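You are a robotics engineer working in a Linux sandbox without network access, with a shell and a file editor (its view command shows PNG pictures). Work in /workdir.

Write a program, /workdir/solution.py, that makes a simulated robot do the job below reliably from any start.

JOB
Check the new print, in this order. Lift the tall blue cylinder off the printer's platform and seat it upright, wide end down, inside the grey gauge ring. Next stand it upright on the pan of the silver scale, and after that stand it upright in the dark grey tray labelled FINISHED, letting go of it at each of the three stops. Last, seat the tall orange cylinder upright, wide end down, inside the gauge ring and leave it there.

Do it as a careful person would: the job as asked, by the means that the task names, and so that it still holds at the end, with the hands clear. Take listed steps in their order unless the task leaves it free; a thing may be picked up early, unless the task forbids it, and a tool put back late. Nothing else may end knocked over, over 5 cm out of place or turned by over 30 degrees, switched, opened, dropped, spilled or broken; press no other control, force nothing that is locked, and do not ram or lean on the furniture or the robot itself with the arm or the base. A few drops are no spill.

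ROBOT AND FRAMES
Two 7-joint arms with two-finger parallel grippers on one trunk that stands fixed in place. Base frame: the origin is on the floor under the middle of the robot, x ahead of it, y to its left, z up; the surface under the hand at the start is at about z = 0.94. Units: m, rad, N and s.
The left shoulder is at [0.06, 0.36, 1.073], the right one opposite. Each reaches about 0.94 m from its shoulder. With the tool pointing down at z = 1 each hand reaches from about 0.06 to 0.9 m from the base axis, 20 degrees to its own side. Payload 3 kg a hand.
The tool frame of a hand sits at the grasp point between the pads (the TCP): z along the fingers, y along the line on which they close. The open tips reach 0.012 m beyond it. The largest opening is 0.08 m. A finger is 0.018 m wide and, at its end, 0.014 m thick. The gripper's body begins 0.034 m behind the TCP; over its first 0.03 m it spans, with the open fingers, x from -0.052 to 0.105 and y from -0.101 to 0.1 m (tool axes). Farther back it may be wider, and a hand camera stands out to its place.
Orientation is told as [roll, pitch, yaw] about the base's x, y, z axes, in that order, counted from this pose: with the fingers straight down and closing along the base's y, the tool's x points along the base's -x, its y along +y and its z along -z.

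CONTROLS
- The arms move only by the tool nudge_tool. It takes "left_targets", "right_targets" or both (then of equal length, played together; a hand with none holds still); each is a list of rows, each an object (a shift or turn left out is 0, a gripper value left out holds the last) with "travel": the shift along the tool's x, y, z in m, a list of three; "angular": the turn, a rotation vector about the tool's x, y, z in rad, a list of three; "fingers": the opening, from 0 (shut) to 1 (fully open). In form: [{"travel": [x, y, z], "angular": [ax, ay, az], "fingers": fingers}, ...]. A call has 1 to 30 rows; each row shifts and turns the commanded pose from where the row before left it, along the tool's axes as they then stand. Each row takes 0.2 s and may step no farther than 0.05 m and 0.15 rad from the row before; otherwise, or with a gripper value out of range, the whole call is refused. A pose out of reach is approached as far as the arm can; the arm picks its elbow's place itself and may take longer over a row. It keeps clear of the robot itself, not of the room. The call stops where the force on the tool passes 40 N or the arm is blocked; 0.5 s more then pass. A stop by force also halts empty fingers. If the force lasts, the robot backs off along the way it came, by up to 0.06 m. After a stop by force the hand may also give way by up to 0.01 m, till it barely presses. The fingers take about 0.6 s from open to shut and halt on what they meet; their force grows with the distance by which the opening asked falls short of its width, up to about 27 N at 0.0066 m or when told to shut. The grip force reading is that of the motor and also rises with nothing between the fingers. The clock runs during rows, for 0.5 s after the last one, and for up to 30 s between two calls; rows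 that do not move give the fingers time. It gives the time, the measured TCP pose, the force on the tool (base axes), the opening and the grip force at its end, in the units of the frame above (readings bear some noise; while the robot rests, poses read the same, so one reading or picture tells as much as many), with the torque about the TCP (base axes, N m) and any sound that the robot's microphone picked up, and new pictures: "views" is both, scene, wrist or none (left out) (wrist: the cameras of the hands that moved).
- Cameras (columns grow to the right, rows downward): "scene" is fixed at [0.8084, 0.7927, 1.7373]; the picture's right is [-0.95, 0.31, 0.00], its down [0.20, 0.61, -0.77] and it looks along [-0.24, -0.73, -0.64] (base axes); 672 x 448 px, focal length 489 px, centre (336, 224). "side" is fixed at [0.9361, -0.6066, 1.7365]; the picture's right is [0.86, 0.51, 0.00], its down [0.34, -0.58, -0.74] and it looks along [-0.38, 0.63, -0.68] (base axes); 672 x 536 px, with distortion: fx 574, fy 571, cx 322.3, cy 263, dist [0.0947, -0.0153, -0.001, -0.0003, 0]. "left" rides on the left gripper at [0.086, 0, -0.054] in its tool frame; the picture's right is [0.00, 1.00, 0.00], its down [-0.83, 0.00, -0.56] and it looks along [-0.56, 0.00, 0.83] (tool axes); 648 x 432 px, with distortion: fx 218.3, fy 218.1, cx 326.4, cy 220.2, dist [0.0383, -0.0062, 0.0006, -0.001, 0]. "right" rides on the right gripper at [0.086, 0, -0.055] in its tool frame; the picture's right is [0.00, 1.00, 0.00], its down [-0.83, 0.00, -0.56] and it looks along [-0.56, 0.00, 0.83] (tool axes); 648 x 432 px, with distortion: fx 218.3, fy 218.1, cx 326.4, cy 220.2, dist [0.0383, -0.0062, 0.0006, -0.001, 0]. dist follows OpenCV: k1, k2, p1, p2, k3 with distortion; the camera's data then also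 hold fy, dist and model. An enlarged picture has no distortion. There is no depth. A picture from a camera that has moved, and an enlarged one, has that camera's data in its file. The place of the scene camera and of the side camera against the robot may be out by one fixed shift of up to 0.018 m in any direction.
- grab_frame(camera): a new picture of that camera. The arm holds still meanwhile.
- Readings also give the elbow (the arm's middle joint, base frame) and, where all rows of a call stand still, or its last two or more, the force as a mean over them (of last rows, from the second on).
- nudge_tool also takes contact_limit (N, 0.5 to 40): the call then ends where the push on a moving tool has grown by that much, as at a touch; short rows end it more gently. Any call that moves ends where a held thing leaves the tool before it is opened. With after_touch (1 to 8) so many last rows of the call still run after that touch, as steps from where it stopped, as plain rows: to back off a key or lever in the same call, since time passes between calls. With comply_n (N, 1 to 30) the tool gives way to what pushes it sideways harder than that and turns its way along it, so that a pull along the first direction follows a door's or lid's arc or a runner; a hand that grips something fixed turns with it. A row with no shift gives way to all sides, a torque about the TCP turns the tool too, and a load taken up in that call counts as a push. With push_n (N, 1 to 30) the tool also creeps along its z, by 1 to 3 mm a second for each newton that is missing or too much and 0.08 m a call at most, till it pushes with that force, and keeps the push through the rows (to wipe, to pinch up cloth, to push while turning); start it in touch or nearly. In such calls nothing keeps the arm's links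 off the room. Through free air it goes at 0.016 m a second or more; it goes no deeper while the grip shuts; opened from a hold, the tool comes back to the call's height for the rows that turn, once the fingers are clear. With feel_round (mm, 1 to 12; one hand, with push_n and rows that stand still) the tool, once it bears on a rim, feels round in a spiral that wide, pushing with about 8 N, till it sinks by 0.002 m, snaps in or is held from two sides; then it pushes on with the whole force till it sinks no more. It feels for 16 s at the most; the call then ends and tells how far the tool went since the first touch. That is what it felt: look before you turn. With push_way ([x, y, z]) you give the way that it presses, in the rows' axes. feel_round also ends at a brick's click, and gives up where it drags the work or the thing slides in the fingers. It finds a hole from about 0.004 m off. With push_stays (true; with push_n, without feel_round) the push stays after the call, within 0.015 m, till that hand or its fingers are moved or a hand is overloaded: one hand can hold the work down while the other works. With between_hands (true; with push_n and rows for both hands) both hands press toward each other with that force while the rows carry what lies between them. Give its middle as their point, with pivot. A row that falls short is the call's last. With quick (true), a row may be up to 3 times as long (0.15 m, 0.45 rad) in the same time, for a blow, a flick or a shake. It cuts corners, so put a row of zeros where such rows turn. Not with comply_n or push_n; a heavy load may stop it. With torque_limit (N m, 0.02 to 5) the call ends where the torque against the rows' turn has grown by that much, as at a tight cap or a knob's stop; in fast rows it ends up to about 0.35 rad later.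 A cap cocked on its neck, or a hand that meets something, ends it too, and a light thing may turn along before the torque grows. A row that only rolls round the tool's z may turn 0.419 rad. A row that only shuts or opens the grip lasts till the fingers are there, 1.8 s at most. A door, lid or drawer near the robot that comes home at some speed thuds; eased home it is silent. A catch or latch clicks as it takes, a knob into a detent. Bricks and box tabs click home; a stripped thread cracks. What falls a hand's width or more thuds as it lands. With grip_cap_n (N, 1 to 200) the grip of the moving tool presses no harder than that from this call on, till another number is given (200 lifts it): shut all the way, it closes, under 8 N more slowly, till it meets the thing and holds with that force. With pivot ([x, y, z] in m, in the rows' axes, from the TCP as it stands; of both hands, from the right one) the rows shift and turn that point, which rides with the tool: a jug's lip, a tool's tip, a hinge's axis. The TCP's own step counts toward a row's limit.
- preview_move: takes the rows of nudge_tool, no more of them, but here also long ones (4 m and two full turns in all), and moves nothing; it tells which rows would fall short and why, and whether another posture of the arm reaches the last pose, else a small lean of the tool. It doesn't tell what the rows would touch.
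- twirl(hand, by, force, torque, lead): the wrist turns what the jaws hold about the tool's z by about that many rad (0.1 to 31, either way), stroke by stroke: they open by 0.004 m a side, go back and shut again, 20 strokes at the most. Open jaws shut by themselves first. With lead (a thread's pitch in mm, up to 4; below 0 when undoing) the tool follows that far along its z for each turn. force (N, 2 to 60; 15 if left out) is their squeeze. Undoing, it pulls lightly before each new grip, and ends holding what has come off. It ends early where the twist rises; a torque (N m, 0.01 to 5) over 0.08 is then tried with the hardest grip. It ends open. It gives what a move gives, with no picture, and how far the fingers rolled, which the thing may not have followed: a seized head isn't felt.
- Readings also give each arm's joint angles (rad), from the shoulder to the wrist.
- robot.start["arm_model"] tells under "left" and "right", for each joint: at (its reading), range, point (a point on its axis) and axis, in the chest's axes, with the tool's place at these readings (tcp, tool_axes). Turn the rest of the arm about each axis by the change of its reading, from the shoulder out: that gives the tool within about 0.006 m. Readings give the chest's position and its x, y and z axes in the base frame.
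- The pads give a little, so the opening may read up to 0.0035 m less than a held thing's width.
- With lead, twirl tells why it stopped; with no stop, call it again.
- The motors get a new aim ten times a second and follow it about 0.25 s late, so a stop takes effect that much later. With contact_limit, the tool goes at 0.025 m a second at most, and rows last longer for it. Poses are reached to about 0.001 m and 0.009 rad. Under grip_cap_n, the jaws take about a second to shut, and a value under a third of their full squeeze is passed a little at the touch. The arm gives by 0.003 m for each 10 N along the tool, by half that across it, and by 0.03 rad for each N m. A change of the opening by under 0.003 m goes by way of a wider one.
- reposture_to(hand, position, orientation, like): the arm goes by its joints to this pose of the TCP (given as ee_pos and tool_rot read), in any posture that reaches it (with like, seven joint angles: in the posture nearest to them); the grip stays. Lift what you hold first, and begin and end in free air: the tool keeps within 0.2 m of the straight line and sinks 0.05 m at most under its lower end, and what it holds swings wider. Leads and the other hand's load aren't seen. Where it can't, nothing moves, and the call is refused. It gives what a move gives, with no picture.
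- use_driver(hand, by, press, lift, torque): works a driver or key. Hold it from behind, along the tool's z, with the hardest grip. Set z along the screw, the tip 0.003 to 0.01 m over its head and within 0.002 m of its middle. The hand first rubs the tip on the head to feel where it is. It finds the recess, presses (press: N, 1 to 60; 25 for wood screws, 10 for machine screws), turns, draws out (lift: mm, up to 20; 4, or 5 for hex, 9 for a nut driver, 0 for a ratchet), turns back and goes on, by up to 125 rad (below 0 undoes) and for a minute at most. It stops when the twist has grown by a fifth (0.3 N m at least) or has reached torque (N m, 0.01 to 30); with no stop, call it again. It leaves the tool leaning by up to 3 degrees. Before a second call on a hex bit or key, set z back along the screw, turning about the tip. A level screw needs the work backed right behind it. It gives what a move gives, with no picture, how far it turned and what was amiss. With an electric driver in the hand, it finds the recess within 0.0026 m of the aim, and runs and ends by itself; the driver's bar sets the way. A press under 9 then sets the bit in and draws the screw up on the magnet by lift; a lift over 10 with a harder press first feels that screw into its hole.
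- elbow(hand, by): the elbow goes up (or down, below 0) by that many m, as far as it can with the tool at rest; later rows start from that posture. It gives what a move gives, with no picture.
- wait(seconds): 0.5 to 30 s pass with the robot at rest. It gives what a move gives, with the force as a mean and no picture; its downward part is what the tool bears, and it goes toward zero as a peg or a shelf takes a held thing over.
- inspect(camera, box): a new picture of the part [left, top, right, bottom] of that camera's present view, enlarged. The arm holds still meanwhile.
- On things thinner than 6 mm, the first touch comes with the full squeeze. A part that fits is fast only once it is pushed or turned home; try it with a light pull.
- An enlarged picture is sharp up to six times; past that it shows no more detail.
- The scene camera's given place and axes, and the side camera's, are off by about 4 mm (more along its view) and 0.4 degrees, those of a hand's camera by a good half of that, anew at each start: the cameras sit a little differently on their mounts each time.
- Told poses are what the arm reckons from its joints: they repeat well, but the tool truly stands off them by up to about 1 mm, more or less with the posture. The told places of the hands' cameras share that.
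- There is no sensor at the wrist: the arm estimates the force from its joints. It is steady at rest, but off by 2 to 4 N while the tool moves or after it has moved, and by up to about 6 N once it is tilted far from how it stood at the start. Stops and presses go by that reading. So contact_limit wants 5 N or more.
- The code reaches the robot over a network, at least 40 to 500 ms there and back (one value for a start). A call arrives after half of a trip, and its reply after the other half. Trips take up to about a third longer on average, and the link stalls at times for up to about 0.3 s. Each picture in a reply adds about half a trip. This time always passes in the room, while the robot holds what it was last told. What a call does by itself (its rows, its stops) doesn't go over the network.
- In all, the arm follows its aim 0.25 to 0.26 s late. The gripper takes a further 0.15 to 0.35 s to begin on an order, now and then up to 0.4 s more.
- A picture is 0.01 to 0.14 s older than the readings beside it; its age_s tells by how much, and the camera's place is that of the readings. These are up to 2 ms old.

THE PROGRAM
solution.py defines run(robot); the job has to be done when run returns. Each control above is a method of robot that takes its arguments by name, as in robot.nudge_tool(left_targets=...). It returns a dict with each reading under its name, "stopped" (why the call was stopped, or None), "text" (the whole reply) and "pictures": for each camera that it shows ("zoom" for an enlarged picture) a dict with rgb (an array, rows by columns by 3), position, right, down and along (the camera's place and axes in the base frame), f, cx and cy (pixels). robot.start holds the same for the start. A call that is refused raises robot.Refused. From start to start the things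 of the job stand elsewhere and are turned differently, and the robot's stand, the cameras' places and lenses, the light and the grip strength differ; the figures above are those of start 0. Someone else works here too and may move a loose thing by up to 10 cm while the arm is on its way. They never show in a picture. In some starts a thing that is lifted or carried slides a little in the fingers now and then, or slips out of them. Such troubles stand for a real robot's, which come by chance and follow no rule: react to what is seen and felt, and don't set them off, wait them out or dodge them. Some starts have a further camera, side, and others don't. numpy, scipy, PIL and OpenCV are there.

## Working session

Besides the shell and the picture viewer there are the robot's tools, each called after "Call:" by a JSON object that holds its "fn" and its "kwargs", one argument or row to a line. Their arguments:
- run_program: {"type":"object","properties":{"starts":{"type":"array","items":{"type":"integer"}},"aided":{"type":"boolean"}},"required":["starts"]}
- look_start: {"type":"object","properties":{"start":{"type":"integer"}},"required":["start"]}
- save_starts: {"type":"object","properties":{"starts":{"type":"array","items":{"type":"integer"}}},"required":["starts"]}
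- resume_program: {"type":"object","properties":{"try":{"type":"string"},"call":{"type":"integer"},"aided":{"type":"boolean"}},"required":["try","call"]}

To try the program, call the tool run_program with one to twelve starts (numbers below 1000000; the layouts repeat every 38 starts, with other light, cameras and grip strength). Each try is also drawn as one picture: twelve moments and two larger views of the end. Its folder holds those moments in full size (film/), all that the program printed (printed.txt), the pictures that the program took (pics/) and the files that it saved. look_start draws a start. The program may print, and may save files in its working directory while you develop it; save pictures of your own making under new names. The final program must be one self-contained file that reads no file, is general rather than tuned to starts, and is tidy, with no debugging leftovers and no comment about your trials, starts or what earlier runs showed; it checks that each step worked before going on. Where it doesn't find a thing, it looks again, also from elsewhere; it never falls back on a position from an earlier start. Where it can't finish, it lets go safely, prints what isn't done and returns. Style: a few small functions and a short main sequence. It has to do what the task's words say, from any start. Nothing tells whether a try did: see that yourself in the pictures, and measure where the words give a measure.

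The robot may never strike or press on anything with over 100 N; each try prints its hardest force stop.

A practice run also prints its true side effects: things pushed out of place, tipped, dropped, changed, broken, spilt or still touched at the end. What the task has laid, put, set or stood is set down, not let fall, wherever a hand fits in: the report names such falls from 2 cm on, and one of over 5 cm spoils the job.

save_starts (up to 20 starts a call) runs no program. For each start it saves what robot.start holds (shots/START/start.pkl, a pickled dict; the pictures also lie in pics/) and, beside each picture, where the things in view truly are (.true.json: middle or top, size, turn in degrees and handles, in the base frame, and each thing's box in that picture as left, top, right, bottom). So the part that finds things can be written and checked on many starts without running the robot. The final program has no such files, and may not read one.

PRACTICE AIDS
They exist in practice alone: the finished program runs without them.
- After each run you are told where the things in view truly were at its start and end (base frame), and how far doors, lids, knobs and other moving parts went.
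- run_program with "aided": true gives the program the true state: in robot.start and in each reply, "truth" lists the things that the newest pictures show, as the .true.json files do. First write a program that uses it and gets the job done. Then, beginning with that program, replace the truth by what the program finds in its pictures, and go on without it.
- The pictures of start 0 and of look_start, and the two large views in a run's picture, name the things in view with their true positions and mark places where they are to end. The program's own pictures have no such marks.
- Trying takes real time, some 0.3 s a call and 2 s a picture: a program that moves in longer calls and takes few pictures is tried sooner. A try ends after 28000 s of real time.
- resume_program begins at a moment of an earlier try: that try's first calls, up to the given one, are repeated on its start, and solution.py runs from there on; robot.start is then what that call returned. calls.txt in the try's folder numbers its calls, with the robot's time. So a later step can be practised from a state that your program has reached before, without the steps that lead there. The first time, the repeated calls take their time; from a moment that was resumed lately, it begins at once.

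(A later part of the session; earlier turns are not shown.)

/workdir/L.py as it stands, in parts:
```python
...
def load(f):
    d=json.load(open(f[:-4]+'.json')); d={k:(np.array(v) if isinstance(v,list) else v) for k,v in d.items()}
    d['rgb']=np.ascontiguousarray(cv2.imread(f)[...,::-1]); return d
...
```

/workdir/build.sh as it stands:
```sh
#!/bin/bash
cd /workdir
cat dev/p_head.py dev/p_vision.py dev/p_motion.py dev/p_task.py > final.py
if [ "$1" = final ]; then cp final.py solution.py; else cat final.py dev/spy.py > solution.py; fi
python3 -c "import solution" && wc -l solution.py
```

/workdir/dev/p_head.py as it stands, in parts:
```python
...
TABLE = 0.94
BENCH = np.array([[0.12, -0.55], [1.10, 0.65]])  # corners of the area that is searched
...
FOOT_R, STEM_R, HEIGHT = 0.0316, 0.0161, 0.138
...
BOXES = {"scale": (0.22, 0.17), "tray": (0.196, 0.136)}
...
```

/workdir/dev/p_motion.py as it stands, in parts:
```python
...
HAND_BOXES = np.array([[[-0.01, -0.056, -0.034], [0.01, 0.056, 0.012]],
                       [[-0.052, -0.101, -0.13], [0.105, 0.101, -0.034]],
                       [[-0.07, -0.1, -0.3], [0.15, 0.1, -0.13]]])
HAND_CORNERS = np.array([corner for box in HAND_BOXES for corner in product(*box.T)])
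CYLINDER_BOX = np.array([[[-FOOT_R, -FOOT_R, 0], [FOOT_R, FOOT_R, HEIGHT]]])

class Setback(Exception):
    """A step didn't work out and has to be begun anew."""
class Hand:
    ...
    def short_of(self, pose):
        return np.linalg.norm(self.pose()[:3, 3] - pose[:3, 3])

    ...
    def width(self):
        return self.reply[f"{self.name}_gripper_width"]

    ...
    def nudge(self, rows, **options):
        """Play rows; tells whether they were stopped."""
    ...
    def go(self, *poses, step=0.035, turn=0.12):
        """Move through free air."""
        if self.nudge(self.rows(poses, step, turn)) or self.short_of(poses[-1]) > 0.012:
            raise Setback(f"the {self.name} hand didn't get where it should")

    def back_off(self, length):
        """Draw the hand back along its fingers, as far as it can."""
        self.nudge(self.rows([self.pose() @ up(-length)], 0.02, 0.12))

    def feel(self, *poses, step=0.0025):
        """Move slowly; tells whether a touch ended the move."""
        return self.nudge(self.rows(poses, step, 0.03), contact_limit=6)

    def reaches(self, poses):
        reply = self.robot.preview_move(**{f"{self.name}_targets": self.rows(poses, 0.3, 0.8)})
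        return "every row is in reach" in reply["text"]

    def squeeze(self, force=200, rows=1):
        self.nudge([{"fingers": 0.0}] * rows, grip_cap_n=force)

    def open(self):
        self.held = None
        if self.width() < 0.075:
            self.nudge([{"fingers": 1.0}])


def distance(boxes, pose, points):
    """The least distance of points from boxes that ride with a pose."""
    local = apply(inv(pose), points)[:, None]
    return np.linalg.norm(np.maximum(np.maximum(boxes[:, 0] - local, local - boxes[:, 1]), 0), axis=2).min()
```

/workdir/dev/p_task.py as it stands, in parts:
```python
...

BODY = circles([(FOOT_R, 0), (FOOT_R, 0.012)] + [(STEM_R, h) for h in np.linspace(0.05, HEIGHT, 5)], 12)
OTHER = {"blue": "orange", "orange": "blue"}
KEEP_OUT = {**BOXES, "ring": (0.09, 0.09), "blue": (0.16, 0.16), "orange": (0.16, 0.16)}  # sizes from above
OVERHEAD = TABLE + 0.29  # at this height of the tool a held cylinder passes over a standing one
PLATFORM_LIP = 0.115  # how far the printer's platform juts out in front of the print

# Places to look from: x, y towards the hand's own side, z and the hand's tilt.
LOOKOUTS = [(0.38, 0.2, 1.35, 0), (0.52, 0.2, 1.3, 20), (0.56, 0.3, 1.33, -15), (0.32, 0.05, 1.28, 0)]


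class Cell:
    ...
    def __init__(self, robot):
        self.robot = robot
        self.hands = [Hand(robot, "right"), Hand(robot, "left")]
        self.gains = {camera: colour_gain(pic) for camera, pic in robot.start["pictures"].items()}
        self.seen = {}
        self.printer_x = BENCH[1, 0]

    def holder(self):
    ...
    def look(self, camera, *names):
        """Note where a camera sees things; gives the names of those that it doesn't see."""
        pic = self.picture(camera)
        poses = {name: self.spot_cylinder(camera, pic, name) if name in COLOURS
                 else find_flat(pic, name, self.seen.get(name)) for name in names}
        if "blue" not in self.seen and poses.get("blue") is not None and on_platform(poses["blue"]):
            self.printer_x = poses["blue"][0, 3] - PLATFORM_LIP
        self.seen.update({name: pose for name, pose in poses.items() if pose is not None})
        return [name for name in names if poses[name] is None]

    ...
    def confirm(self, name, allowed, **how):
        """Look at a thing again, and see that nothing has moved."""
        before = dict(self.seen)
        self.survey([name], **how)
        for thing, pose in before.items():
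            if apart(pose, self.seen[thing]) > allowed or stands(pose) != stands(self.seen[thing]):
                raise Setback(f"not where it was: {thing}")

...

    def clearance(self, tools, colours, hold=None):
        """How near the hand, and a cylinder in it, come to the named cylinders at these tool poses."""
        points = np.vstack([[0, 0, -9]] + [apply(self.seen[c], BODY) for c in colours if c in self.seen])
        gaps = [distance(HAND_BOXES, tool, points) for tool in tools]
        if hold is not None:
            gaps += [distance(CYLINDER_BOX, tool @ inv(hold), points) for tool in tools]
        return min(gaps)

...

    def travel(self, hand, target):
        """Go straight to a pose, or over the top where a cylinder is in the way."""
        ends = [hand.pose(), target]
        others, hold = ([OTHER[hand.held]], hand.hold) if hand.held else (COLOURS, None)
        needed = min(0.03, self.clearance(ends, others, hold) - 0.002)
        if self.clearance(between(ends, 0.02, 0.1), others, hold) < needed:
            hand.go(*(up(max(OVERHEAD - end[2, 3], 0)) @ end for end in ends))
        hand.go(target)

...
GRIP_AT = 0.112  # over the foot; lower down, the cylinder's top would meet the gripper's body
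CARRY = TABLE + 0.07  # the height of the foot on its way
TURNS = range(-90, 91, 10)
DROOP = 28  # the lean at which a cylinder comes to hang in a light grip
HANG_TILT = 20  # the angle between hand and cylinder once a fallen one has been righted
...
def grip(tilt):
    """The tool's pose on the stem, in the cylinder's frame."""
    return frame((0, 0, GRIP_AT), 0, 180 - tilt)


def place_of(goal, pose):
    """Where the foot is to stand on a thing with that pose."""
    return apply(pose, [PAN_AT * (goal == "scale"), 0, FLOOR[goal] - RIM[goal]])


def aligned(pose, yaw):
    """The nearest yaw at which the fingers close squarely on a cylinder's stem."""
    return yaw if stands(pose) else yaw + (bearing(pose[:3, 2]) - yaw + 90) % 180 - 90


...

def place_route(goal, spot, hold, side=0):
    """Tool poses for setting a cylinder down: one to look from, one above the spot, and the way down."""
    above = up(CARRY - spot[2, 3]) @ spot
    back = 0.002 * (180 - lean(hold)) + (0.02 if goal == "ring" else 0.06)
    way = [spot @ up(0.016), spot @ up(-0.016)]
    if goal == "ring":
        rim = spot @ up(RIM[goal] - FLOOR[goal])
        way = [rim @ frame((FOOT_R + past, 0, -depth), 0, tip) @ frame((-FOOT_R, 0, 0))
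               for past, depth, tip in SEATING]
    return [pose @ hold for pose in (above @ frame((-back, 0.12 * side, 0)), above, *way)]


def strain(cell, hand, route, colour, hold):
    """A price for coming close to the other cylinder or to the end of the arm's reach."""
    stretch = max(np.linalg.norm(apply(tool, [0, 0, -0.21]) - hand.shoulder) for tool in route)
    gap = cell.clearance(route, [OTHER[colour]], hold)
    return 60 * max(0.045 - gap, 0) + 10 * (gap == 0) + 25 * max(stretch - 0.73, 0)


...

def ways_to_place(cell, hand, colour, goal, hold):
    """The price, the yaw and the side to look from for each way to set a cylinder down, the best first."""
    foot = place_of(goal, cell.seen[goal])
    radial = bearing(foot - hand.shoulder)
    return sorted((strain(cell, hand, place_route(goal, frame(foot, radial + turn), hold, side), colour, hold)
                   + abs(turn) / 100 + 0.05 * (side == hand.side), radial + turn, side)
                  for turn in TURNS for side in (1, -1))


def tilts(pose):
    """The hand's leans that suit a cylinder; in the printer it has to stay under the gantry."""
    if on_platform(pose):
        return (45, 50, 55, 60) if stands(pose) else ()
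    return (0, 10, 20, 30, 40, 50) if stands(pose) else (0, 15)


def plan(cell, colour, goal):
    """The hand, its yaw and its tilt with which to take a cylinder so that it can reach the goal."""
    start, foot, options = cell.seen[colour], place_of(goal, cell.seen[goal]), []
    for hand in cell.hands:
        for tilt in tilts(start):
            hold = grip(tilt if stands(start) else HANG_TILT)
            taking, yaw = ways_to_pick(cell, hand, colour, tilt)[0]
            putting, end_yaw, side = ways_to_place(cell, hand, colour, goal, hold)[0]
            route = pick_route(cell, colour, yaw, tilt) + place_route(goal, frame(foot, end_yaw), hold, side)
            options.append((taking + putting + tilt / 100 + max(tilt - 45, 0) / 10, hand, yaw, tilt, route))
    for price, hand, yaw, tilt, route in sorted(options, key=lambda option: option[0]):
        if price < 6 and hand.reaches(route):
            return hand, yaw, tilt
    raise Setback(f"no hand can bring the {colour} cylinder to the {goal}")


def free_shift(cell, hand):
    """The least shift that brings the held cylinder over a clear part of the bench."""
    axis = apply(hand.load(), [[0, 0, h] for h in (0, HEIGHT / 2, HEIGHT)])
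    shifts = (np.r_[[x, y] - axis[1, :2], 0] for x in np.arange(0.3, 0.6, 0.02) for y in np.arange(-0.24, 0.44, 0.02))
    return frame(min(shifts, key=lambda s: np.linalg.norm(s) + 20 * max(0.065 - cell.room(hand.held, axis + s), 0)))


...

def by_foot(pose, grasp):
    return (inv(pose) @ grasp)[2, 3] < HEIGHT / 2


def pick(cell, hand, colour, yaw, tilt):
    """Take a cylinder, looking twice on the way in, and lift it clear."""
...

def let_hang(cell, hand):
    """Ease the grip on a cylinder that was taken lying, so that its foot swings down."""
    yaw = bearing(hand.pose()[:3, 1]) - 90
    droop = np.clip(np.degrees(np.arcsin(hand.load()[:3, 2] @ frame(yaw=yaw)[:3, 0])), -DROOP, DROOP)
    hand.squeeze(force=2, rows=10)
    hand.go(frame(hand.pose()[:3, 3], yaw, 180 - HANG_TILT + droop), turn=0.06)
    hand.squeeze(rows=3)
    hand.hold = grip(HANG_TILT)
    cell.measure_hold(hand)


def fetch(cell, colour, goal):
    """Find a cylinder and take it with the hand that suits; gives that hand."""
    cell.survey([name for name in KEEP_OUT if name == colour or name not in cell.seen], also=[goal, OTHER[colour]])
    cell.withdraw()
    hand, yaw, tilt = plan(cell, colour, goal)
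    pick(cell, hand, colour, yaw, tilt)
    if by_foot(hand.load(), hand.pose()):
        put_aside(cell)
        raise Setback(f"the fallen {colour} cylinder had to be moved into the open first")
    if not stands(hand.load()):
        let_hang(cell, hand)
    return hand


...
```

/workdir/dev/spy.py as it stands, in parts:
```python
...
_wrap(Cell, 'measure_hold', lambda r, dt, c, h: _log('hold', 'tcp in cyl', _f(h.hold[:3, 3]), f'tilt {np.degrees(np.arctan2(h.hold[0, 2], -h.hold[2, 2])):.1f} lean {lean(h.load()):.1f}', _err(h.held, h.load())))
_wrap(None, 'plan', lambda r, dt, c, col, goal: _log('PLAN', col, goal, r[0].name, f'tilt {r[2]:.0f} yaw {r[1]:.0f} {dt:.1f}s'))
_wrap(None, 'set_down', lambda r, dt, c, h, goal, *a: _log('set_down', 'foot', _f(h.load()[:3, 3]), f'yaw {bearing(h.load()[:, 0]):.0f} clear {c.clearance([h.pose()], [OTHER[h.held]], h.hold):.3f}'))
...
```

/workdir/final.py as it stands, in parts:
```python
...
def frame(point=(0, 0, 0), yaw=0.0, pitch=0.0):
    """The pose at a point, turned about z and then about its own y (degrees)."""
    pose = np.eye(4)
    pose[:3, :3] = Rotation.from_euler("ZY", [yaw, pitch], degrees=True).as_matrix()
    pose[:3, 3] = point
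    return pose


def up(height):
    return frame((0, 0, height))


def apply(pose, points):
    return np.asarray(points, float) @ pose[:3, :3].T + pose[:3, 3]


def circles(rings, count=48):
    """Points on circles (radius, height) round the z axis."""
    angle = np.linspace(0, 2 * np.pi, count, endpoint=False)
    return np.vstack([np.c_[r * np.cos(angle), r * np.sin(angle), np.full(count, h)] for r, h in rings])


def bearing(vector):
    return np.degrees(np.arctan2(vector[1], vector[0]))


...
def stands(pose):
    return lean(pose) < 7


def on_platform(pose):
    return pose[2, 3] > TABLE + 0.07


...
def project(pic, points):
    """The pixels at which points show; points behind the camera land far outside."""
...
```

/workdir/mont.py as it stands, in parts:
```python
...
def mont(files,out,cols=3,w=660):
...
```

Call:
{"fn": "resume_program", "kwargs": {
  "try": "023_start21",
  "call": 69,
  "aided": true
}}

```text
start 21: the program ran to its end; ended at 152 s after 17 calls; force stops 0; side effects: blue cylinder is still touched; picture: runs/026_start21/film.png
truly, at the start (base frame, m): cylinder middle [0.96, -0.217, 1.113], turned 90.0 degrees; gauge ring top [0.63, -0.03, 0.946], turned 90.0 degrees; bench scale pan top [0.512, -0.2, 0.958], turned 90.0 degrees; finished tray top [0.614, 0.288, 0.944], turned 117.0 degrees; cylinder middle [0.475, -0.052, 1.009], turned 175.0 degrees; bench scale middle [0.53, -0.2, 0.949], turned 90.0 degrees; bench scale tare button middle [0.616, -0.145, 0.959], slid to -0.0 (shut 0.0, open 0.002); finished tray middle [0.614, 0.288, 0.957], turned 117.0 degrees
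truly, at the end (base frame, m): cylinder middle [0.492, 0.08, 1.068], turned -106.0 degrees; gauge ring top [0.628, -0.023, 0.946], turned 91.0 degrees; bench scale pan top [0.512, -0.2, 0.958], turned 90.0 degrees; finished tray top [0.614, 0.288, 0.944], turned 117.0 degrees; cylinder middle [0.475, -0.052, 1.009], turned 175.0 degrees; gauge ring middle [0.628, -0.023, 0.952], turned 91.0 degrees; finished tray middle [0.614, 0.288, 0.957], turned 117.0 degrees; bench scale tare button middle [0.616, -0.145, 0.959], slid to -0.0 (shut 0.0, open 0.002); bench scale middle [0.53, -0.2, 0.949], turned 90.0 degrees; cube with shifted layers middle [0.781, 0.277, 0.952], turned 136.0 degrees
truly, parts that move: bench scale tare button slides from 0 (shut) to 2 (open) mm: -0 at the start, -0 to -0 on the way, -0 at the end; print head slides from -5 (shut) to 125 (open) mm: -0 at the start, -0 to -0 on the way, -0 at the end; print platform slides from 0 (shut) to 160 (open) mm: 0 at the start, 0 to 0 on the way, 0 at the end; upright cable chain slides from -2 (shut) to 168 (open) mm: 0 at the start, 0 to 0 on the way, 0 at the end; printer gantry slides from 0 (shut) to 168 (open) mm: 0 at the start, 0 to 0.1 on the way, 0.1 at the end; printer stop key slides from 0 (shut) to 3 (open) mm: -0 at the start, -0 to -0 on the way, -0 at the end; printer heat key slides from 0 (shut) to 3 (open) mm: -0 at the start, -0 to -0 on the way, -0 at the end; printer park key slides from 0 (shut) to 3 (open) mm: -0 at the start, -0 to -0 on the way, -0 at the end
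start tilt 97 dist 45 w 0.032 grip 24.8
1 tilt 13 dist 55 w 0.0323 grip 2.0
1 tilt 13 dist 55 w 0.0323 grip 2.4
1 again tilt 13 dist 55 w 0.0323 grip 2.1
full tilt 13 dist 55 w 0.032 grip 25.1
```

Call:
{"fn": "resume_program", "kwargs": {
  "try": "023_start15",
  "call": 64,
  "aided": true
}}

```text
start 15: the program ran to its end; ended at 128 s after 17 calls; force stops 0; side effects: blue cylinder tipped; blue cylinder is still touched; picture: runs/027_start15/film.png
truly, at the start (base frame, m): cylinder middle [0.91, -0.167, 1.113], turned 90.0 degrees; gauge ring top [0.58, 0.02, 0.946], turned 90.0 degrees; bench scale pan top [0.462, -0.15, 0.958], turned 90.0 degrees; finished tray top [0.564, 0.243, 0.944], turned 43.0 degrees; cylinder middle [0.378, 0.138, 1.009], turned -24.0 degrees; bench scale middle [0.48, -0.15, 0.949], turned 90.0 degrees; bench scale tare button middle [0.566, -0.095, 0.959], slid to -0.0 (shut 0.0, open 0.002); finished tray middle [0.564, 0.243, 0.957], turned 43.0 degrees; gauge ring middle [0.58, 0.02, 0.952], turned 90.0 degrees; cube with shifted layers middle [0.731, 0.327, 0.952], turned 136.0 degrees
truly, at the end (base frame, m): cylinder middle [0.356, 0.004, 1.091], turned -69.0 degrees; gauge ring top [0.58, 0.02, 0.946], turned 90.0 degrees; bench scale pan top [0.462, -0.15, 0.958], turned 90.0 degrees; finished tray top [0.564, 0.243, 0.944], turned 43.0 degrees; cylinder middle [0.378, 0.138, 1.009], turned -24.0 degrees; bench scale middle [0.48, -0.15, 0.949], turned 90.0 degrees; gauge ring middle [0.58, 0.02, 0.952], turned 90.0 degrees; bench scale tare button middle [0.566, -0.095, 0.959], slid to -0.0 (shut 0.0, open 0.002); finished tray middle [0.564, 0.243, 0.957], turned 43.0 degrees
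truly, parts that move: bench scale tare button slides from 0 (shut) to 2 (open) mm: -0 at the start, -0 to -0 on the way, -0 at the end; filament feed lever turns from 0 (shut) to 60 (open) degrees: -0 at the start, -0 to -0 on the way, -0 at the end; print head slides from -5 (shut) to 125 (open) mm: -0 at the start, -0 to -0 on the way, -0 at the end; print platform slides from 0 (shut) to 160 (open) mm: 0 at the start, 0 to 0 on the way, 0 at the end; upright cable chain slides from -2 (shut) to 168 (open) mm: 0 at the start, 0 to 0.1 on the way, 0.1 at the end; printer gantry slides from 0 (shut) to 168 (open) mm: 0 at the start, 0 to 0.1 on the way, 0.1 at the end; printer stop key slides from 0 (shut) to 3 (open) mm: -0 at the start, -0 to -0 on the way, -0 at the end; printer heat key slides from 0 (shut) to 3 (open) mm: -0 at the start, -0 to -0 on the way, -0 at the end
start tilt 97 dist 45 w 0.0319 grip 35.8
1 tilt 48 dist 45 w 0.0324 grip 3.9
1 tilt 46 dist 45 w 0.0324 grip 3.5
1 again tilt 45 dist 46 w 0.0324 grip 3.4
full tilt 45 dist 45 w 0.0322 grip 34.5
```

Call:
{"fn": "resume_program", "kwargs": {
  "try": "023_start16",
  "call": 54,
  "aided": true
}}

```text
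start 16: the program ran to its end; ended at 116 s after 17 calls; force stops 0; side effects: blue cylinder is still touched; picture: runs/028_start16/film.png
truly, at the start (base frame, m): cylinder middle [0.96, -0.267, 1.113], turned 90.0 degrees; gauge ring top [0.63, -0.08, 0.946], turned 90.0 degrees; bench scale pan top [0.512, -0.25, 0.958], turned 90.0 degrees; finished tray top [0.649, 0.077, 0.944], turned -170.0 degrees; cylinder middle [0.616, 0.258, 1.009], turned 3.0 degrees; bench scale middle [0.53, -0.25, 0.949], turned 90.0 degrees; bench scale tare button middle [0.616, -0.195, 0.959], slid to -0.0 (shut 0.0, open 0.002); finished tray middle [0.649, 0.077, 0.957], turned -170.0 degrees; cube with shifted layers middle [0.781, 0.227, 0.952], turned 136.0 degrees; glue stick cap middle [0.89, 0.235, 1.022], turned -100.0 degrees
truly, at the end (base frame, m): cylinder middle [0.483, -0.067, 1.076], turned 75.0 degrees; gauge ring top [0.63, -0.08, 0.946], turned 90.0 degrees; bench scale pan top [0.512, -0.25, 0.958], turned 90.0 degrees; finished tray top [0.649, 0.077, 0.944], turned -170.0 degrees; cylinder middle [0.616, 0.258, 1.009], turned 3.0 degrees; gauge ring middle [0.63, -0.08, 0.952], turned 90.0 degrees; bench scale tare button middle [0.616, -0.195, 0.959], slid to -0.0 (shut 0.0, open 0.002); bench scale middle [0.53, -0.25, 0.949], turned 90.0 degrees; finished tray middle [0.649, 0.077, 0.957], turned -170.0 degrees; cube with shifted layers middle [0.781, 0.227, 0.952], turned 136.0 degrees
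truly, parts that move: bench scale tare button slides from 0 (shut) to 2 (open) mm: -0 at the start, -0 to -0 on the way, -0 at the end; print head slides from -5 (shut) to 125 (open) mm: -0 at the start, -0 to -0 on the way, -0 at the end; filament feed lever turns from 0 (shut) to 60 (open) degrees: -0 at the start, -0 to -0 on the way, -0 at the end; print platform slides from 0 (shut) to 160 (open) mm: 0 at the start, 0 to 0 on the way, 0 at the end; upright cable chain slides from -2 (shut) to 168 (open) mm: 0 at the start, 0 to 0.1 on the way, 0.1 at the end; printer gantry slides from 0 (shut) to 168 (open) mm: 0 at the start, 0 to 0.2 on the way, 0.2 at the end; printer stop key slides from 0 (shut) to 3 (open) mm: -0 at the start, -0 to -0 on the way, -0 at the end; printer heat key slides from 0 (shut) to 3 (open) mm: -0 at the start, -0 to -0 on the way, -0 at the end
start tilt 97 dist 45 w 0.0317 grip 26.8
1 tilt 29 dist 50 w 0.0324 grip 2.9
1 tilt 26 dist 51 w 0.0324 grip 2.9
1 again tilt 26 dist 51 w 0.0324 grip 2.7
full tilt 26 dist 50 w 0.0322 grip 25.8
```

```bash
cd /workdir && cat L.py | head -30; python3 - <<'E'
from L import *
import pickle,mont
fs=[]
for s in (17,24,9,3):
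    S=pickle.load(open(f'shots/{s}/start.pkl','rb'))
    T=[t for f in sorted(glob.glob(f'shots/{s}/pics/*.true.json')) for t in json.load(open(f))]
    b=[t for t in T if t['name']=='cylinder' and t['centre'][2]>1.1][0]['centre']
    for cam in ('side','scene'):
        if cam not in S['pictures']: continue
        pic=S['pictures'][cam]; im=pic['rgb'][...,::-1].copy()
        P=[[-.11,-.085,0],[-.11,.085,0],[.08,.085,0],[.08,-.085,0]]
        W=[[.02,.12,-.104],[.02,.27,-.104],[.02,.27,.15],[.02,.12,.15]]
        W2=[[.02,-.12,-.104],[.02,-.17,-.104],[.02,-.17,.15],[.02,-.12,.15]]
        for Q in (P,W,W2):
            cv2.polylines(im,[project(pic,np.array(Q)+[b[0],b[1],1.044]).round().astype(np.int32)],True,(0,255,0))
        fs.append(f'/tmp/p{s}{cam}.png'); cv2.imwrite(fs[-1],im)
mont.mont(fs[:6],'mine/m1.png',3,620)
E
```

```text
import json,pickle,glob,os,sys,time
exec(open('/workdir/final.py').read())
np.set_printoptions(precision=2,suppress=True,linewidth=170)
def load(f):
    d=json.load(open(f[:-4]+'.json')); d={k:(np.array(v) if isinstance(v,list) else v) for k,v in d.items()}
    d['rgb']=np.ascontiguousarray(cv2.imread(f)[...,::-1]); return d
def draw(pic,pose,col=(0,255,0),im=None):
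    im=pic['rgb'][...,::-1].copy() if im is None else im
    for p in PARTS: cv2.polylines(im,[(np.clip(hull(pic,apply(pose,p)),-3000,3000)*8).astype(np.int32)],True,col,1,cv2.LINE_AA,3)
    return imTraceback (most recent call last):
  File "<stdin>", line 7, in <module>
TypeError: string indices must be integers, not 'str'
```

View /workdir/mine/m1.png

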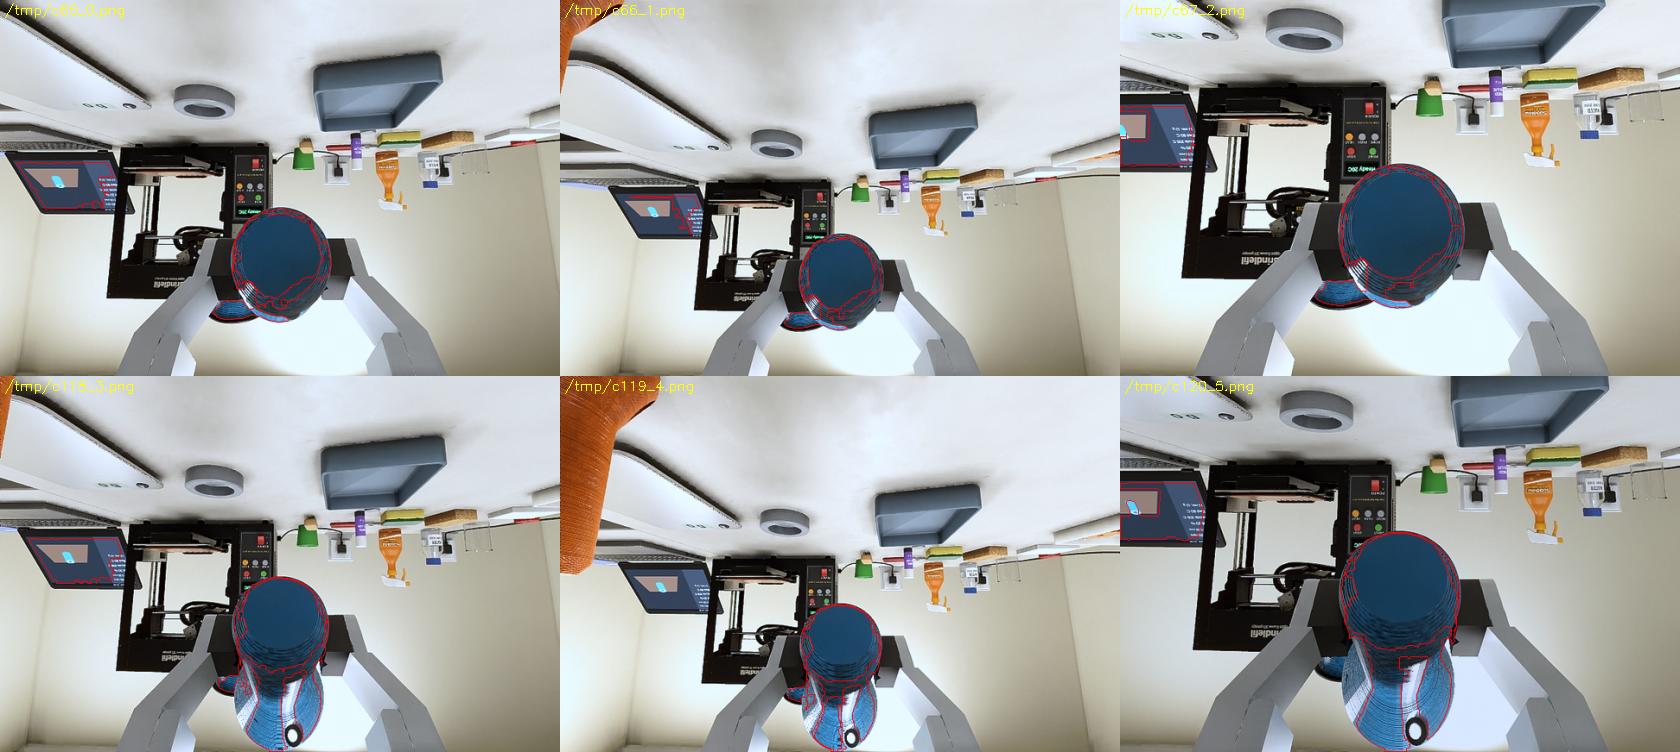

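```bash
cd /workdir && python3 - <<'E'
from L import *
import pickle,mont
fs=[]
for s,b in ((23,(.86,-.267)),(24,(.81,-.217)),(17,(.86,-.217))):
    S=pickle.load(open(f'shots/{s}/start.pkl','rb'))
    for cam in ('side','scene'):
        if cam not in S['pictures'] or len(fs)>2: continue
        pic=S['pictures'][cam]; im=pic['rgb'][...,::-1].copy()
        P=[[-.11,-.085,0],[-.11,.085,0],[.08,.085,0],[.08,-.085,0]]
        W=[[.02,.12,-.104],[.02,.27,-.104],[.02,.27,.15],[.02,.12,.15]]
        W2=[[.02,-.12,-.104],[.02,-.17,-.104],[.02,-.17,.15],[.02,-.12,.15]]
        for Q in (P,W,W2):
            cv2.polylines(im,[project(pic,np.array(Q)+[b[0],b[1],1.044]).round().astype(np.int32)],True,(0,255,0))
        fs.append(f'/tmp/p{s}{cam}.png'); cv2.imwrite(fs[-1],im)
mont.mont(fs,'mine/m1.png',3,560)
E
```

```text
(no output)
```

View /workdir/mine/m1.png

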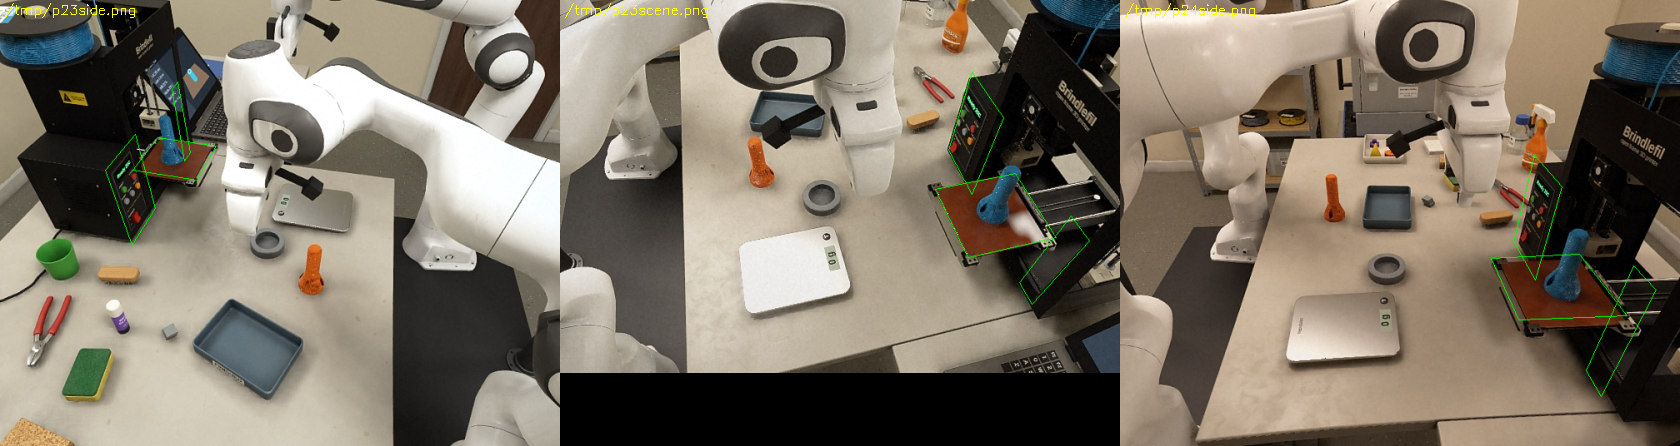

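```bash
cd /workdir && cp dev/p_task.py dev/p_task_v2.bak && python3 - <<'E'
p='dev/p_task.py'; s=open(p).read()
def sub(a,b,n=1):
    global s
    assert a in s, a
    s=s.replace(a,b,n)
def block(a,b,new):
    global s
    s=s[:s.index(a)]+new+s[s.index(b):]
block('BODY = circles','# Places to look from','''BODY = circles([(FOOT_R, 0), (FOOT_R, 0.012)] + [(STEM_R, h) for h in np.linspace(0.05, HEIGHT, 5)], 12)
PRINTER_FRONT = np.array([(0.02, -0.2), (0.02, -0.095), (-0.11, -0.095), (-0.11, 0.09), (0.02, 0.09), (0.02, 0.27)])
PRINTER = np.vstack([np.linspace([*a, z], [*b, z], 12)  # points on it, from the foot of the print
                     for a, b in zip(PRINTER_FRONT, PRINTER_FRONT[1:]) for z in (-0.06, -0.03, 0)])
OBSTACLES = {"blue": BODY, "orange": BODY, "printer": PRINTER}
OTHER = {"blue": "orange", "orange": "blue"}
KEEP_OUT = {**BOXES, "ring": (0.09, 0.09), "blue": (0.16, 0.16), "orange": (0.16, 0.16)}  # sizes from above
OVERHEAD = TABLE + 0.29  # at this height of the tool a held cylinder passes over a standing one

''')
sub('''        self.printer_x = BENCH[1, 0]
''','')
sub('''            self.printer_x = poses["blue"][0, 3] - PLATFORM_LIP
''','''            self.seen["printer"] = frame(poses["blue"][:3, 3])
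''')
block('    def clearance','    def travel','''    def clearance(self, tools, names, hold=None):
        """How near the hand, and a cylinder in it, come to the named obstacles at these tool poses."""
        points = np.vstack([[0, 0, -9]] + [apply(self.seen[n], OBSTACLES[n]) for n in names if n in self.seen])
        gaps = [distance(HAND_BOXES, tool, points) for tool in tools]
        if hold is not None:
            gaps += [distance(CYLINDER_BOX, tool @ inv(hold), points) for tool in tools]
        return min(gaps)

    def room(self, colour, points):
        """How far points lie from all things on the bench but that cylinder, as seen from above."""
        return min(distance(np.outer([-0.5, 0.5], [*size, 2])[None], self.seen[name], points)
                   for name, size in KEEP_OUT.items() if name != colour)

''')
sub('''DROOP = 28  #''','''DROOP = 32  #''')
sub('''CARRY = TABLE + 0.07''','''FOOT_GRIP = 0.007  # where a fallen cylinder is taken if its stem can't be
CARRY = TABLE + 0.07''')
block('def aligned','def place_route','''def squared(pose, yaw):
    """The nearest yaw at which the fingers close squarely on a fallen cylinder."""
    return yaw + (bearing(pose[:3, 2]) - yaw + 90) % 180 - 90


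def pick_route(pose, yaw, tilt, along):
    """Tool poses for taking a cylinder that far from its foot: two to look from, the grasp, and the way out."""
    grasp = view = up(0.008 * (along == FOOT_GRIP)) @ frame(apply(pose, [0, 0, along]), yaw, 180 - tilt)
    if not stands(pose):
        view = frame(apply(pose, [0, 0, HEIGHT / 2]), yaw, 180 - tilt) @ frame((0.04, 0, -0.06))
    way_out = [up(max(0.02, CARRY + GRIP_AT - grasp[2, 3])) @ grasp]
    if on_platform(pose):
        way_out.append(frame(apply(frame(yaw=yaw), [-0.2, 0, 0])) @ way_out[0])
    return [view @ up(-0.14), view @ up(-0.06), grasp, *way_out]


def hold_after(pose, yaw, tilt, along):
    """The tool's pose in the cylinder's frame once the fingers have shut, which turns a fallen one square."""
    return grip(tilt) if stands(pose) else inv(pose) @ pick_route(pose, squared(pose, yaw), tilt, along)[2]


''')
block('def strain','def ways_to_place','''def strain(cell, hand, route, obstacles, hold=None):
    """A price for coming close to obstacles or to the end of the arm's reach."""
    stretch = max(np.linalg.norm(apply(tool, [0, 0, -0.21]) - hand.shoulder) for tool in route)
    gap = cell.clearance(route, obstacles, hold)
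    return 60 * max(0.045 - gap, 0) + 20 * (gap == 0) + 25 * max(stretch - 0.73, 0)


def cramped(cell, colour, grasp):
    """Whether the fingers lack room beside a fallen cylinder's stem, or the gripper leans on to its foot."""
    fingers = apply(grasp, [[0, -0.037, 0], [0, 0.037, 0]])
    return cell.room(colour, fingers) < 0.015 or grasp[:2, 2] @ cell.seen[colour][:2, 2] > 0.1


def ways_to_pick(cell, hand, colour, tilt):
    """The price of each way to take a cylinder, with its yaw, tilt and place on the cylinder; the best first."""
    pose, ways = cell.seen[colour], []
    radial = bearing(pose[:3, 3] - hand.shoulder)
    obstacles = [OTHER[colour]] + ([] if on_platform(pose) else ["printer"])
    if stands(pose):
        takes = [(abs(turn) / 100, radial + turn, GRIP_AT) for turn in ([0] if on_platform(pose) else TURNS)]
    else:
        square = squared(pose, radial)
        takes = [(2, square, FOOT_GRIP)] + [(abs(skew) / 30, square + skew, GRIP_AT) for skew in (0, 30, -30)]
    for price, yaw, along in takes:
        take = yaw, tilt, along
        route = pick_route(pose, *take)
        price += max(strain(cell, hand, route, obstacles),
                     strain(cell, hand, route[2:], [OTHER[colour]], hold_after(pose, *take)))
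        if not stands(pose) and along == GRIP_AT and cramped(cell, colour, route[2]):
            price += 5
        ways.append((price, take))
    return sorted(ways)


''')
sub("hold, side), colour, hold)","hold, side), [OTHER[colour]], hold)")
block('def plan','def free_shift','''def plan(cell, colour, goal):
    """The hand and the way to take a cylinder with it so that it can reach the goal."""
    start, foot, options = cell.seen[colour], place_of(goal, cell.seen[goal]), []
    for hand, tilt in product(cell.hands, tilts(start)):
        hold = grip(tilt if stands(start) else HANG_TILT)
        taking, take = ways_to_pick(cell, hand, colour, tilt)[0]
        putting, yaw, side = ways_to_place(cell, hand, colour, goal, hold)[0]
        route = pick_route(start, *take) + place_route(goal, frame(foot, yaw), hold, side)
        options.append((taking + putting + tilt / 100 + max(tilt - 45, 0) / 10, hand, take, route))
    for price, hand, take, route in sorted(options, key=lambda option: option[0]):
        if price < 20 and hand.reaches(route):
            return hand, take
    raise Setback(f"no hand can bring the {colour} cylinder to the {goal}")


''')
block('def by_foot','def let_hang','''def pick(cell, hand, colour, take):
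    """Take a cylinder, looking twice on the way in, and lift it clear."""
    for stage, (allowed, also) in enumerate(((0.04, [OTHER[colour]]), (0.012, []))):
        cell.travel(hand, pick_route(cell.seen[colour], *take)[stage])
        cell.confirm(colour, allowed, also=also, cameras=[hand.name])
    pose = cell.seen[colour]
    grasp, *way_out = pick_route(pose, *take)[2:]
    if not stands(pose) and take[2] == GRIP_AT:
        hand.nudge([{"fingers": 0.75}])
    if hand.feel(grasp @ up(-0.06), grasp, step=0.005):
        if hand.short_of(grasp) > 0.012:
            raise Setback(f"the fingers met something on the way to the {colour} cylinder")
        hand.back_off(0.002)
    hand.squeeze()
    if hand.width() < STEM_R:
        raise Setback(f"the fingers missed the {colour} cylinder")
    hand.held, hand.hold = colour, hold_after(pose, *take)
    hand.go(way_out[0], step=0.008)
    if on_platform(pose):
        hand.go(way_out[1])


''')
sub("hand.squeeze(force=2, rows=10)","hand.squeeze(force=1, rows=10)")
sub('''    hand, yaw, tilt = plan(cell, colour, goal)
    pick(cell, hand, colour, yaw, tilt)
    if by_foot(hand.load(), hand.pose()):
''','''    hand, take = plan(cell, colour, goal)
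    pick(cell, hand, colour, take)
    if take[2] == FOOT_GRIP:
''')
open(p,'w').write(s)
p='dev/p_motion.py'; s=open(p).read()
sub('''HAND_CORNERS = np.array([corner for box in HAND_BOXES for corner in product(*box.T)])
''','')
open(p,'w').write(s)
p='dev/spy.py'; s=open(p).read()
sub("f'tilt {r[2]:.0f} yaw {r[1]:.0f} {dt:.1f}s'","f'tilt {r[1][1]:.0f} yaw {r[1][0]:.0f} along {r[1][2]} {dt:.1f}s'")
open(p,'w').write(s)
E
./build.sh; grep -n "def let_hang" -A14 dev/p_task.py
```

```text
972 solution.py
296:def let_hang(cell, hand):
297-    """Ease the grip on a cylinder that was taken lying, so that its foot swings down."""
298-    yaw = bearing(hand.pose()[:3, 1]) - 90
299-    droop = np.clip(np.degrees(np.arcsin(hand.load()[:3, 2] @ frame(yaw=yaw)[:3, 0])), -DROOP, DROOP)
300-    hand.squeeze(force=1, rows=10)
301-    hand.go(frame(hand.pose()[:3, 3], yaw, 180 - HANG_TILT + droop), turn=0.06)
302-    hand.squeeze(rows=3)
303-    hand.hold = grip(HANG_TILT)
304-    cell.measure_hold(hand)
305-
306-
307-def fetch(cell, colour, goal):
308-    """Find a cylinder and take it with the hand that suits; gives that hand."""
309-    cell.survey([name for name in KEEP_OUT if name == colour or name not in cell.seen], also=[goal, OTHER[colour]])
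310-    cell.withdraw()
```

Call:
{"fn": "run_program", "kwargs": {
  "starts": [22,23,25,27],
  "aided": true
}}

```text
start 22: the program ran to its end; ended at 492 s after 286 calls; force stops 0; side effects: cylinder orange tipped; cylinder orange was dropped, not set down; blue cylinder was dropped, not set down; picture: runs/029_start22/film.png
truly, at the start (base frame, m): cylinder middle [0.96, -0.267, 1.113], turned 90.0 degrees; gauge ring top [0.63, -0.08, 0.946], turned 90.0 degrees; bench scale pan top [0.512, -0.25, 0.958], turned 90.0 degrees; finished tray top [0.624, 0.182, 0.944], turned -99.0 degrees; cylinder middle [0.468, 0.283, 1.009], turned -19.0 degrees; bench scale middle [0.53, -0.25, 0.949], turned 90.0 degrees; bench scale tare button middle [0.616, -0.195, 0.959], slid to -0.0 (shut 0.0, open 0.002); finished tray middle [0.624, 0.182, 0.957], turned -99.0 degrees; gauge ring middle [0.63, -0.08, 0.952], turned 90.0 degrees; cube with shifted layers middle [0.781, 0.227, 0.952], turned 136.0 degrees; glue stick cap middle [0.89, 0.235, 1.022], turned -100.0 degrees; glue stick middle [0.89, 0.235, 0.982], turned -100.0 degrees
truly, at the end (base frame, m): cylinder middle [0.62, 0.176, 1.013], turned 24.0 degrees; gauge ring top [0.634, -0.076, 0.946], turned 90.0 degrees; bench scale pan top [0.512, -0.25, 0.958], turned 90.0 degrees; finished tray top [0.624, 0.182, 0.944], turned -99.0 degrees; cylinder middle [0.544, -0.055, 0.964], turned -48.0 degrees
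truly, parts that move: bench scale tare button slides from 0 (shut) to 2 (open) mm: -0 at the start, -0 to -0 on the way, -0 at the end; print head slides from -5 (shut) to 125 (open) mm: -0 at the start, -0 to -0 on the way, -0 at the end; print platform slides from 0 (shut) to 160 (open) mm: 0 at the start, 0 to 0.1 on the way, 0.1 at the end; upright cable chain slides from -2 (shut) to 168 (open) mm: 0 at the start, 0 to 0.2 on the way, 0.2 at the end; printer gantry slides from 0 (shut) to 168 (open) mm: 0 at the start, 0 to 0.5 on the way, 0.5 at the end; printer stop key slides from 0 (shut) to 3 (open) mm: -0 at the start, -0 to -0 on the way, -0 at the end; printer heat key slides from 0 (shut) to 3 (open) mm: -0 at the start, -0 to -0 on the way, -0 at the end; printer park key slides from 0 (shut) to 3 (open) mm: -0 at the start, -0 to -0 on the way, -0 at the end
Setback: injected drop.
Setback: injected drop.
Setback: can't see how the orange cylinder is held.
Setback: can't see how the orange cylinder is held.
Setback: can't see how the orange cylinder is held.
Setback: can't see how the orange cylinder is held.
Setback: can't see how the orange cylinder is held.
Setback: can't see how the orange cylinder is held.
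Setback: can't see how the orange cylinder is held.
Setback: can't see how the orange cylinder is held.
Setback: can't see how the orange cylinder is held.
Not done: the orange cylinder to the ring.

start 23: the program ran to its end; ended at 440 s after 190 calls; force stops 0; side effects: none; picture: runs/029_start23/film.png
truly, at the start (base frame, m): cylinder middle [0.86, -0.267, 1.113], turned 90.0 degrees; gauge ring top [0.53, -0.08, 0.946], turned 90.0 degrees; bench scale pan top [0.412, -0.25, 0.958], turned 90.0 degrees; finished tray top [0.503, 0.225, 0.944], turned -21.0 degrees; cylinder middle [0.396, 0.023, 1.009], turned -100.0 degrees; finished tray middle [0.503, 0.225, 0.957], turned -21.0 degrees; cube with shifted layers middle [0.681, 0.227, 0.952], turned 136.0 degrees; gauge ring middle [0.53, -0.08, 0.952], turned 90.0 degrees; glue stick cap middle [0.79, 0.235, 1.022], turned -100.0 degrees; filament feed lever middle [0.935, -0.246, 1.361], turned to -0.0 degrees (shut 0.0, open 60.0); bench scale tare button middle [0.516, -0.195, 0.959], slid to -0.0 (shut 0.0, open 0.002); end of the filament strand middle [0.935, -0.213, 1.38], turned 90.0 degrees; bench scale middle [0.43, -0.25, 0.949], turned 90.0 degrees; glue stick middle [0.79, 0.235, 0.982], turned -100.0 degrees; print head middle [0.954, -0.223, 1.289], slid to -0.0 (shut -0.005, open 0.125)
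truly, at the end (base frame, m): cylinder middle [0.498, 0.22, 1.013], turned 76.0 degrees; gauge ring top [0.538, -0.079, 0.946], turned 89.0 degrees; bench scale pan top [0.412, -0.25, 0.958], turned 90.0 degrees; finished tray top [0.503, 0.225, 0.944], turned -21.0 degrees; cylinder middle [0.538, -0.079, 1.015], turned 82.0 degrees; cone middle [0.533, 0.585, 0.971], turned 136.0 degrees
truly, parts that move: filament feed lever turns from 0 (shut) to 60 (open) degrees: -0 at the start, -0 to -0 on the way, -0 at the end; bench scale tare button slides from 0 (shut) to 2 (open) mm: -0 at the start, -0 to -0 on the way, -0 at the end; print head slides from -5 (shut) to 125 (open) mm: -0 at the start, -0 to -0 on the way, -0 at the end; upright cable chain slides from -2 (shut) to 168 (open) mm: 0 at the start, 0 to 0.1 on the way, 0.1 at the end; print platform slides from 0 (shut) to 160 (open) mm: 0 at the start, 0 to 0 on the way, -0 at the end; printer gantry slides from 0 (shut) to 168 (open) mm: 0 at the start, 0 to 0.2 on the way, 0.2 at the end; printer stop key slides from 0 (shut) to 3 (open) mm: -0 at the start, -0 to -0 on the way, -0 at the end; printer heat key slides from 0 (shut) to 3 (open) mm: -0 at the start, -0 to -0 on the way, -0 at the end
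Setback: injected drop.
Setback: injected drop.
Setback: the fallen orange cylinder had to be moved into the open first.

start 25: the program ran to its end; ended at 257 s after 156 calls; force stops 0; side effects: blue cylinder tipped; picture: runs/029_start25/film.png
truly, at the start (base frame, m): cylinder middle [0.91, -0.267, 1.113], turned 90.0 degrees; gauge ring top [0.58, -0.08, 0.946], turned 90.0 degrees; bench scale pan top [0.462, -0.25, 0.958], turned 90.0 degrees; finished tray top [0.564, 0.255, 0.944], turned -61.0 degrees; cylinder middle [0.278, 0.104, 1.009], turned 89.0 degrees; finished tray middle [0.564, 0.255, 0.957], turned -61.0 degrees; bench scale tare button middle [0.566, -0.195, 0.959], slid to -0.0 (shut 0.0, open 0.002); bench scale middle [0.48, -0.25, 0.949], turned 90.0 degrees; cube with shifted layers middle [0.731, 0.227, 0.952], turned 136.0 degrees; gauge ring middle [0.58, -0.08, 0.952], turned 90.0 degrees; glue stick cap middle [0.84, 0.235, 1.022], turned -100.0 degrees; glue stick middle [0.84, 0.235, 0.982], turned -100.0 degrees
truly, at the end (base frame, m): cylinder middle [0.597, 0.059, 0.964], turned 138.0 degrees; gauge ring top [0.58, -0.08, 0.946], turned 90.0 degrees; bench scale pan top [0.462, -0.25, 0.958], turned 90.0 degrees; finished tray top [0.564, 0.255, 0.944], turned -61.0 degrees; cylinder middle [0.278, 0.104, 1.009], turned 89.0 degrees; cone middle [0.583, 0.585, 0.971], turned 136.0 degrees
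truly, parts that move: bench scale tare button slides from 0 (shut) to 2 (open) mm: -0 at the start, -0 to -0 on the way, -0 at the end; print head slides from -5 (shut) to 125 (open) mm: -0 at the start, -0 to -0 on the way, -0 at the end; filament feed lever turns from 0 (shut) to 60 (open) degrees: -0 at the start, -0 to -0 on the way, -0 at the end; upright cable chain slides from -2 (shut) to 168 (open) mm: 0 at the start, 0 to 0 on the way, 0 at the end; print platform slides from 0 (shut) to 160 (open) mm: 0 at the start, 0 to 0 on the way, 0 at the end; printer gantry slides from 0 (shut) to 168 (open) mm: 0 at the start, 0 to 0.1 on the way, 0.1 at the end; printer stop key slides from 0 (shut) to 3 (open) mm: -0 at the start, -0 to -0 on the way, -0 at the end; printer heat key slides from 0 (shut) to 3 (open) mm: -0 at the start, -0 to -0 on the way, -0 at the end
Setback: the blue cylinder slipped out of the fingers.
Setback: can't see how the blue cylinder is held.
Setback: can't see how the blue cylinder is held.
Setback: the blue cylinder slipped out of the fingers.
Setback: can't see how the blue cylinder is held.
Setback: can't see how the blue cylinder is held.
Setback: can't see how the blue cylinder is held.
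Setback: can't see how the blue cylinder is held.
Setback: can't see how the blue cylinder is held.
Setback: can't see how the blue cylinder is held.
Not done: the blue cylinder to the ring.
Not done: the blue cylinder to the scale.
Not done: the blue cylinder to the tray.
Not done: the orange cylinder to the ring.

start 27: the program ran to its end; ended at 394 s after 187 calls; force stops 0; side effects: none; picture: runs/029_start27/film.png
truly, at the start (base frame, m): cylinder middle [0.91, -0.267, 1.113], turned 90.0 degrees; gauge ring top [0.58, -0.08, 0.946], turned 90.0 degrees; bench scale pan top [0.462, -0.25, 0.958], turned 90.0 degrees; finished tray top [0.577, 0.124, 0.944], turned -2.0 degrees; cylinder middle [0.394, 0.225, 1.009], turned -72.0 degrees; finished tray middle [0.577, 0.124, 0.957], turned -2.0 degrees; bench scale tare button middle [0.566, -0.195, 0.959], slid to -0.0 (shut 0.0, open 0.002); bench scale middle [0.48, -0.25, 0.949], turned 90.0 degrees; gauge ring middle [0.58, -0.08, 0.952], turned 90.0 degrees; cube with shifted layers middle [0.731, 0.227, 0.952], turned 136.0 degrees
truly, at the end (base frame, m): cylinder middle [0.574, 0.122, 1.013], turned 75.0 degrees; gauge ring top [0.592, -0.079, 0.946], turned 88.0 degrees; bench scale pan top [0.462, -0.25, 0.958], turned 90.0 degrees; finished tray top [0.577, 0.124, 0.944], turned -2.0 degrees; cylinder middle [0.592, -0.079, 1.015], turned -105.0 degrees; cone middle [0.583, 0.585, 0.971], turned 136.0 degrees
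truly, parts that move: bench scale tare button slides from 0 (shut) to 2 (open) mm: -0 at the start, -0 to -0 on the way, -0 at the end; print head slides from -5 (shut) to 125 (open) mm: -0 at the start, -0 to -0 on the way, -0 at the end; upright cable chain slides from -2 (shut) to 168 (open) mm: 0 at the start, 0 to 0.1 on the way, 0.1 at the end; print platform slides from 0 (shut) to 160 (open) mm: 0 at the start, 0 to 0 on the way, 0 at the end; printer gantry slides from 0 (shut) to 168 (open) mm: 0 at the start, 0 to 0.1 on the way, 0.1 at the end; printer stop key slides from 0 (shut) to 3 (open) mm: -0 at the start, -0 to -0 on the way, -0 at the end; printer heat key slides from 0 (shut) to 3 (open) mm: -0 at the start, -0 to -0 on the way, -0 at the end; printer park key slides from 0 (shut) to 3 (open) mm: -0 at the start, -0 to -0 on the way, -0 at the end
Setback: injected drop.
Setback: the fallen blue cylinder had to be moved into the open first.
Setback: injected drop.
```

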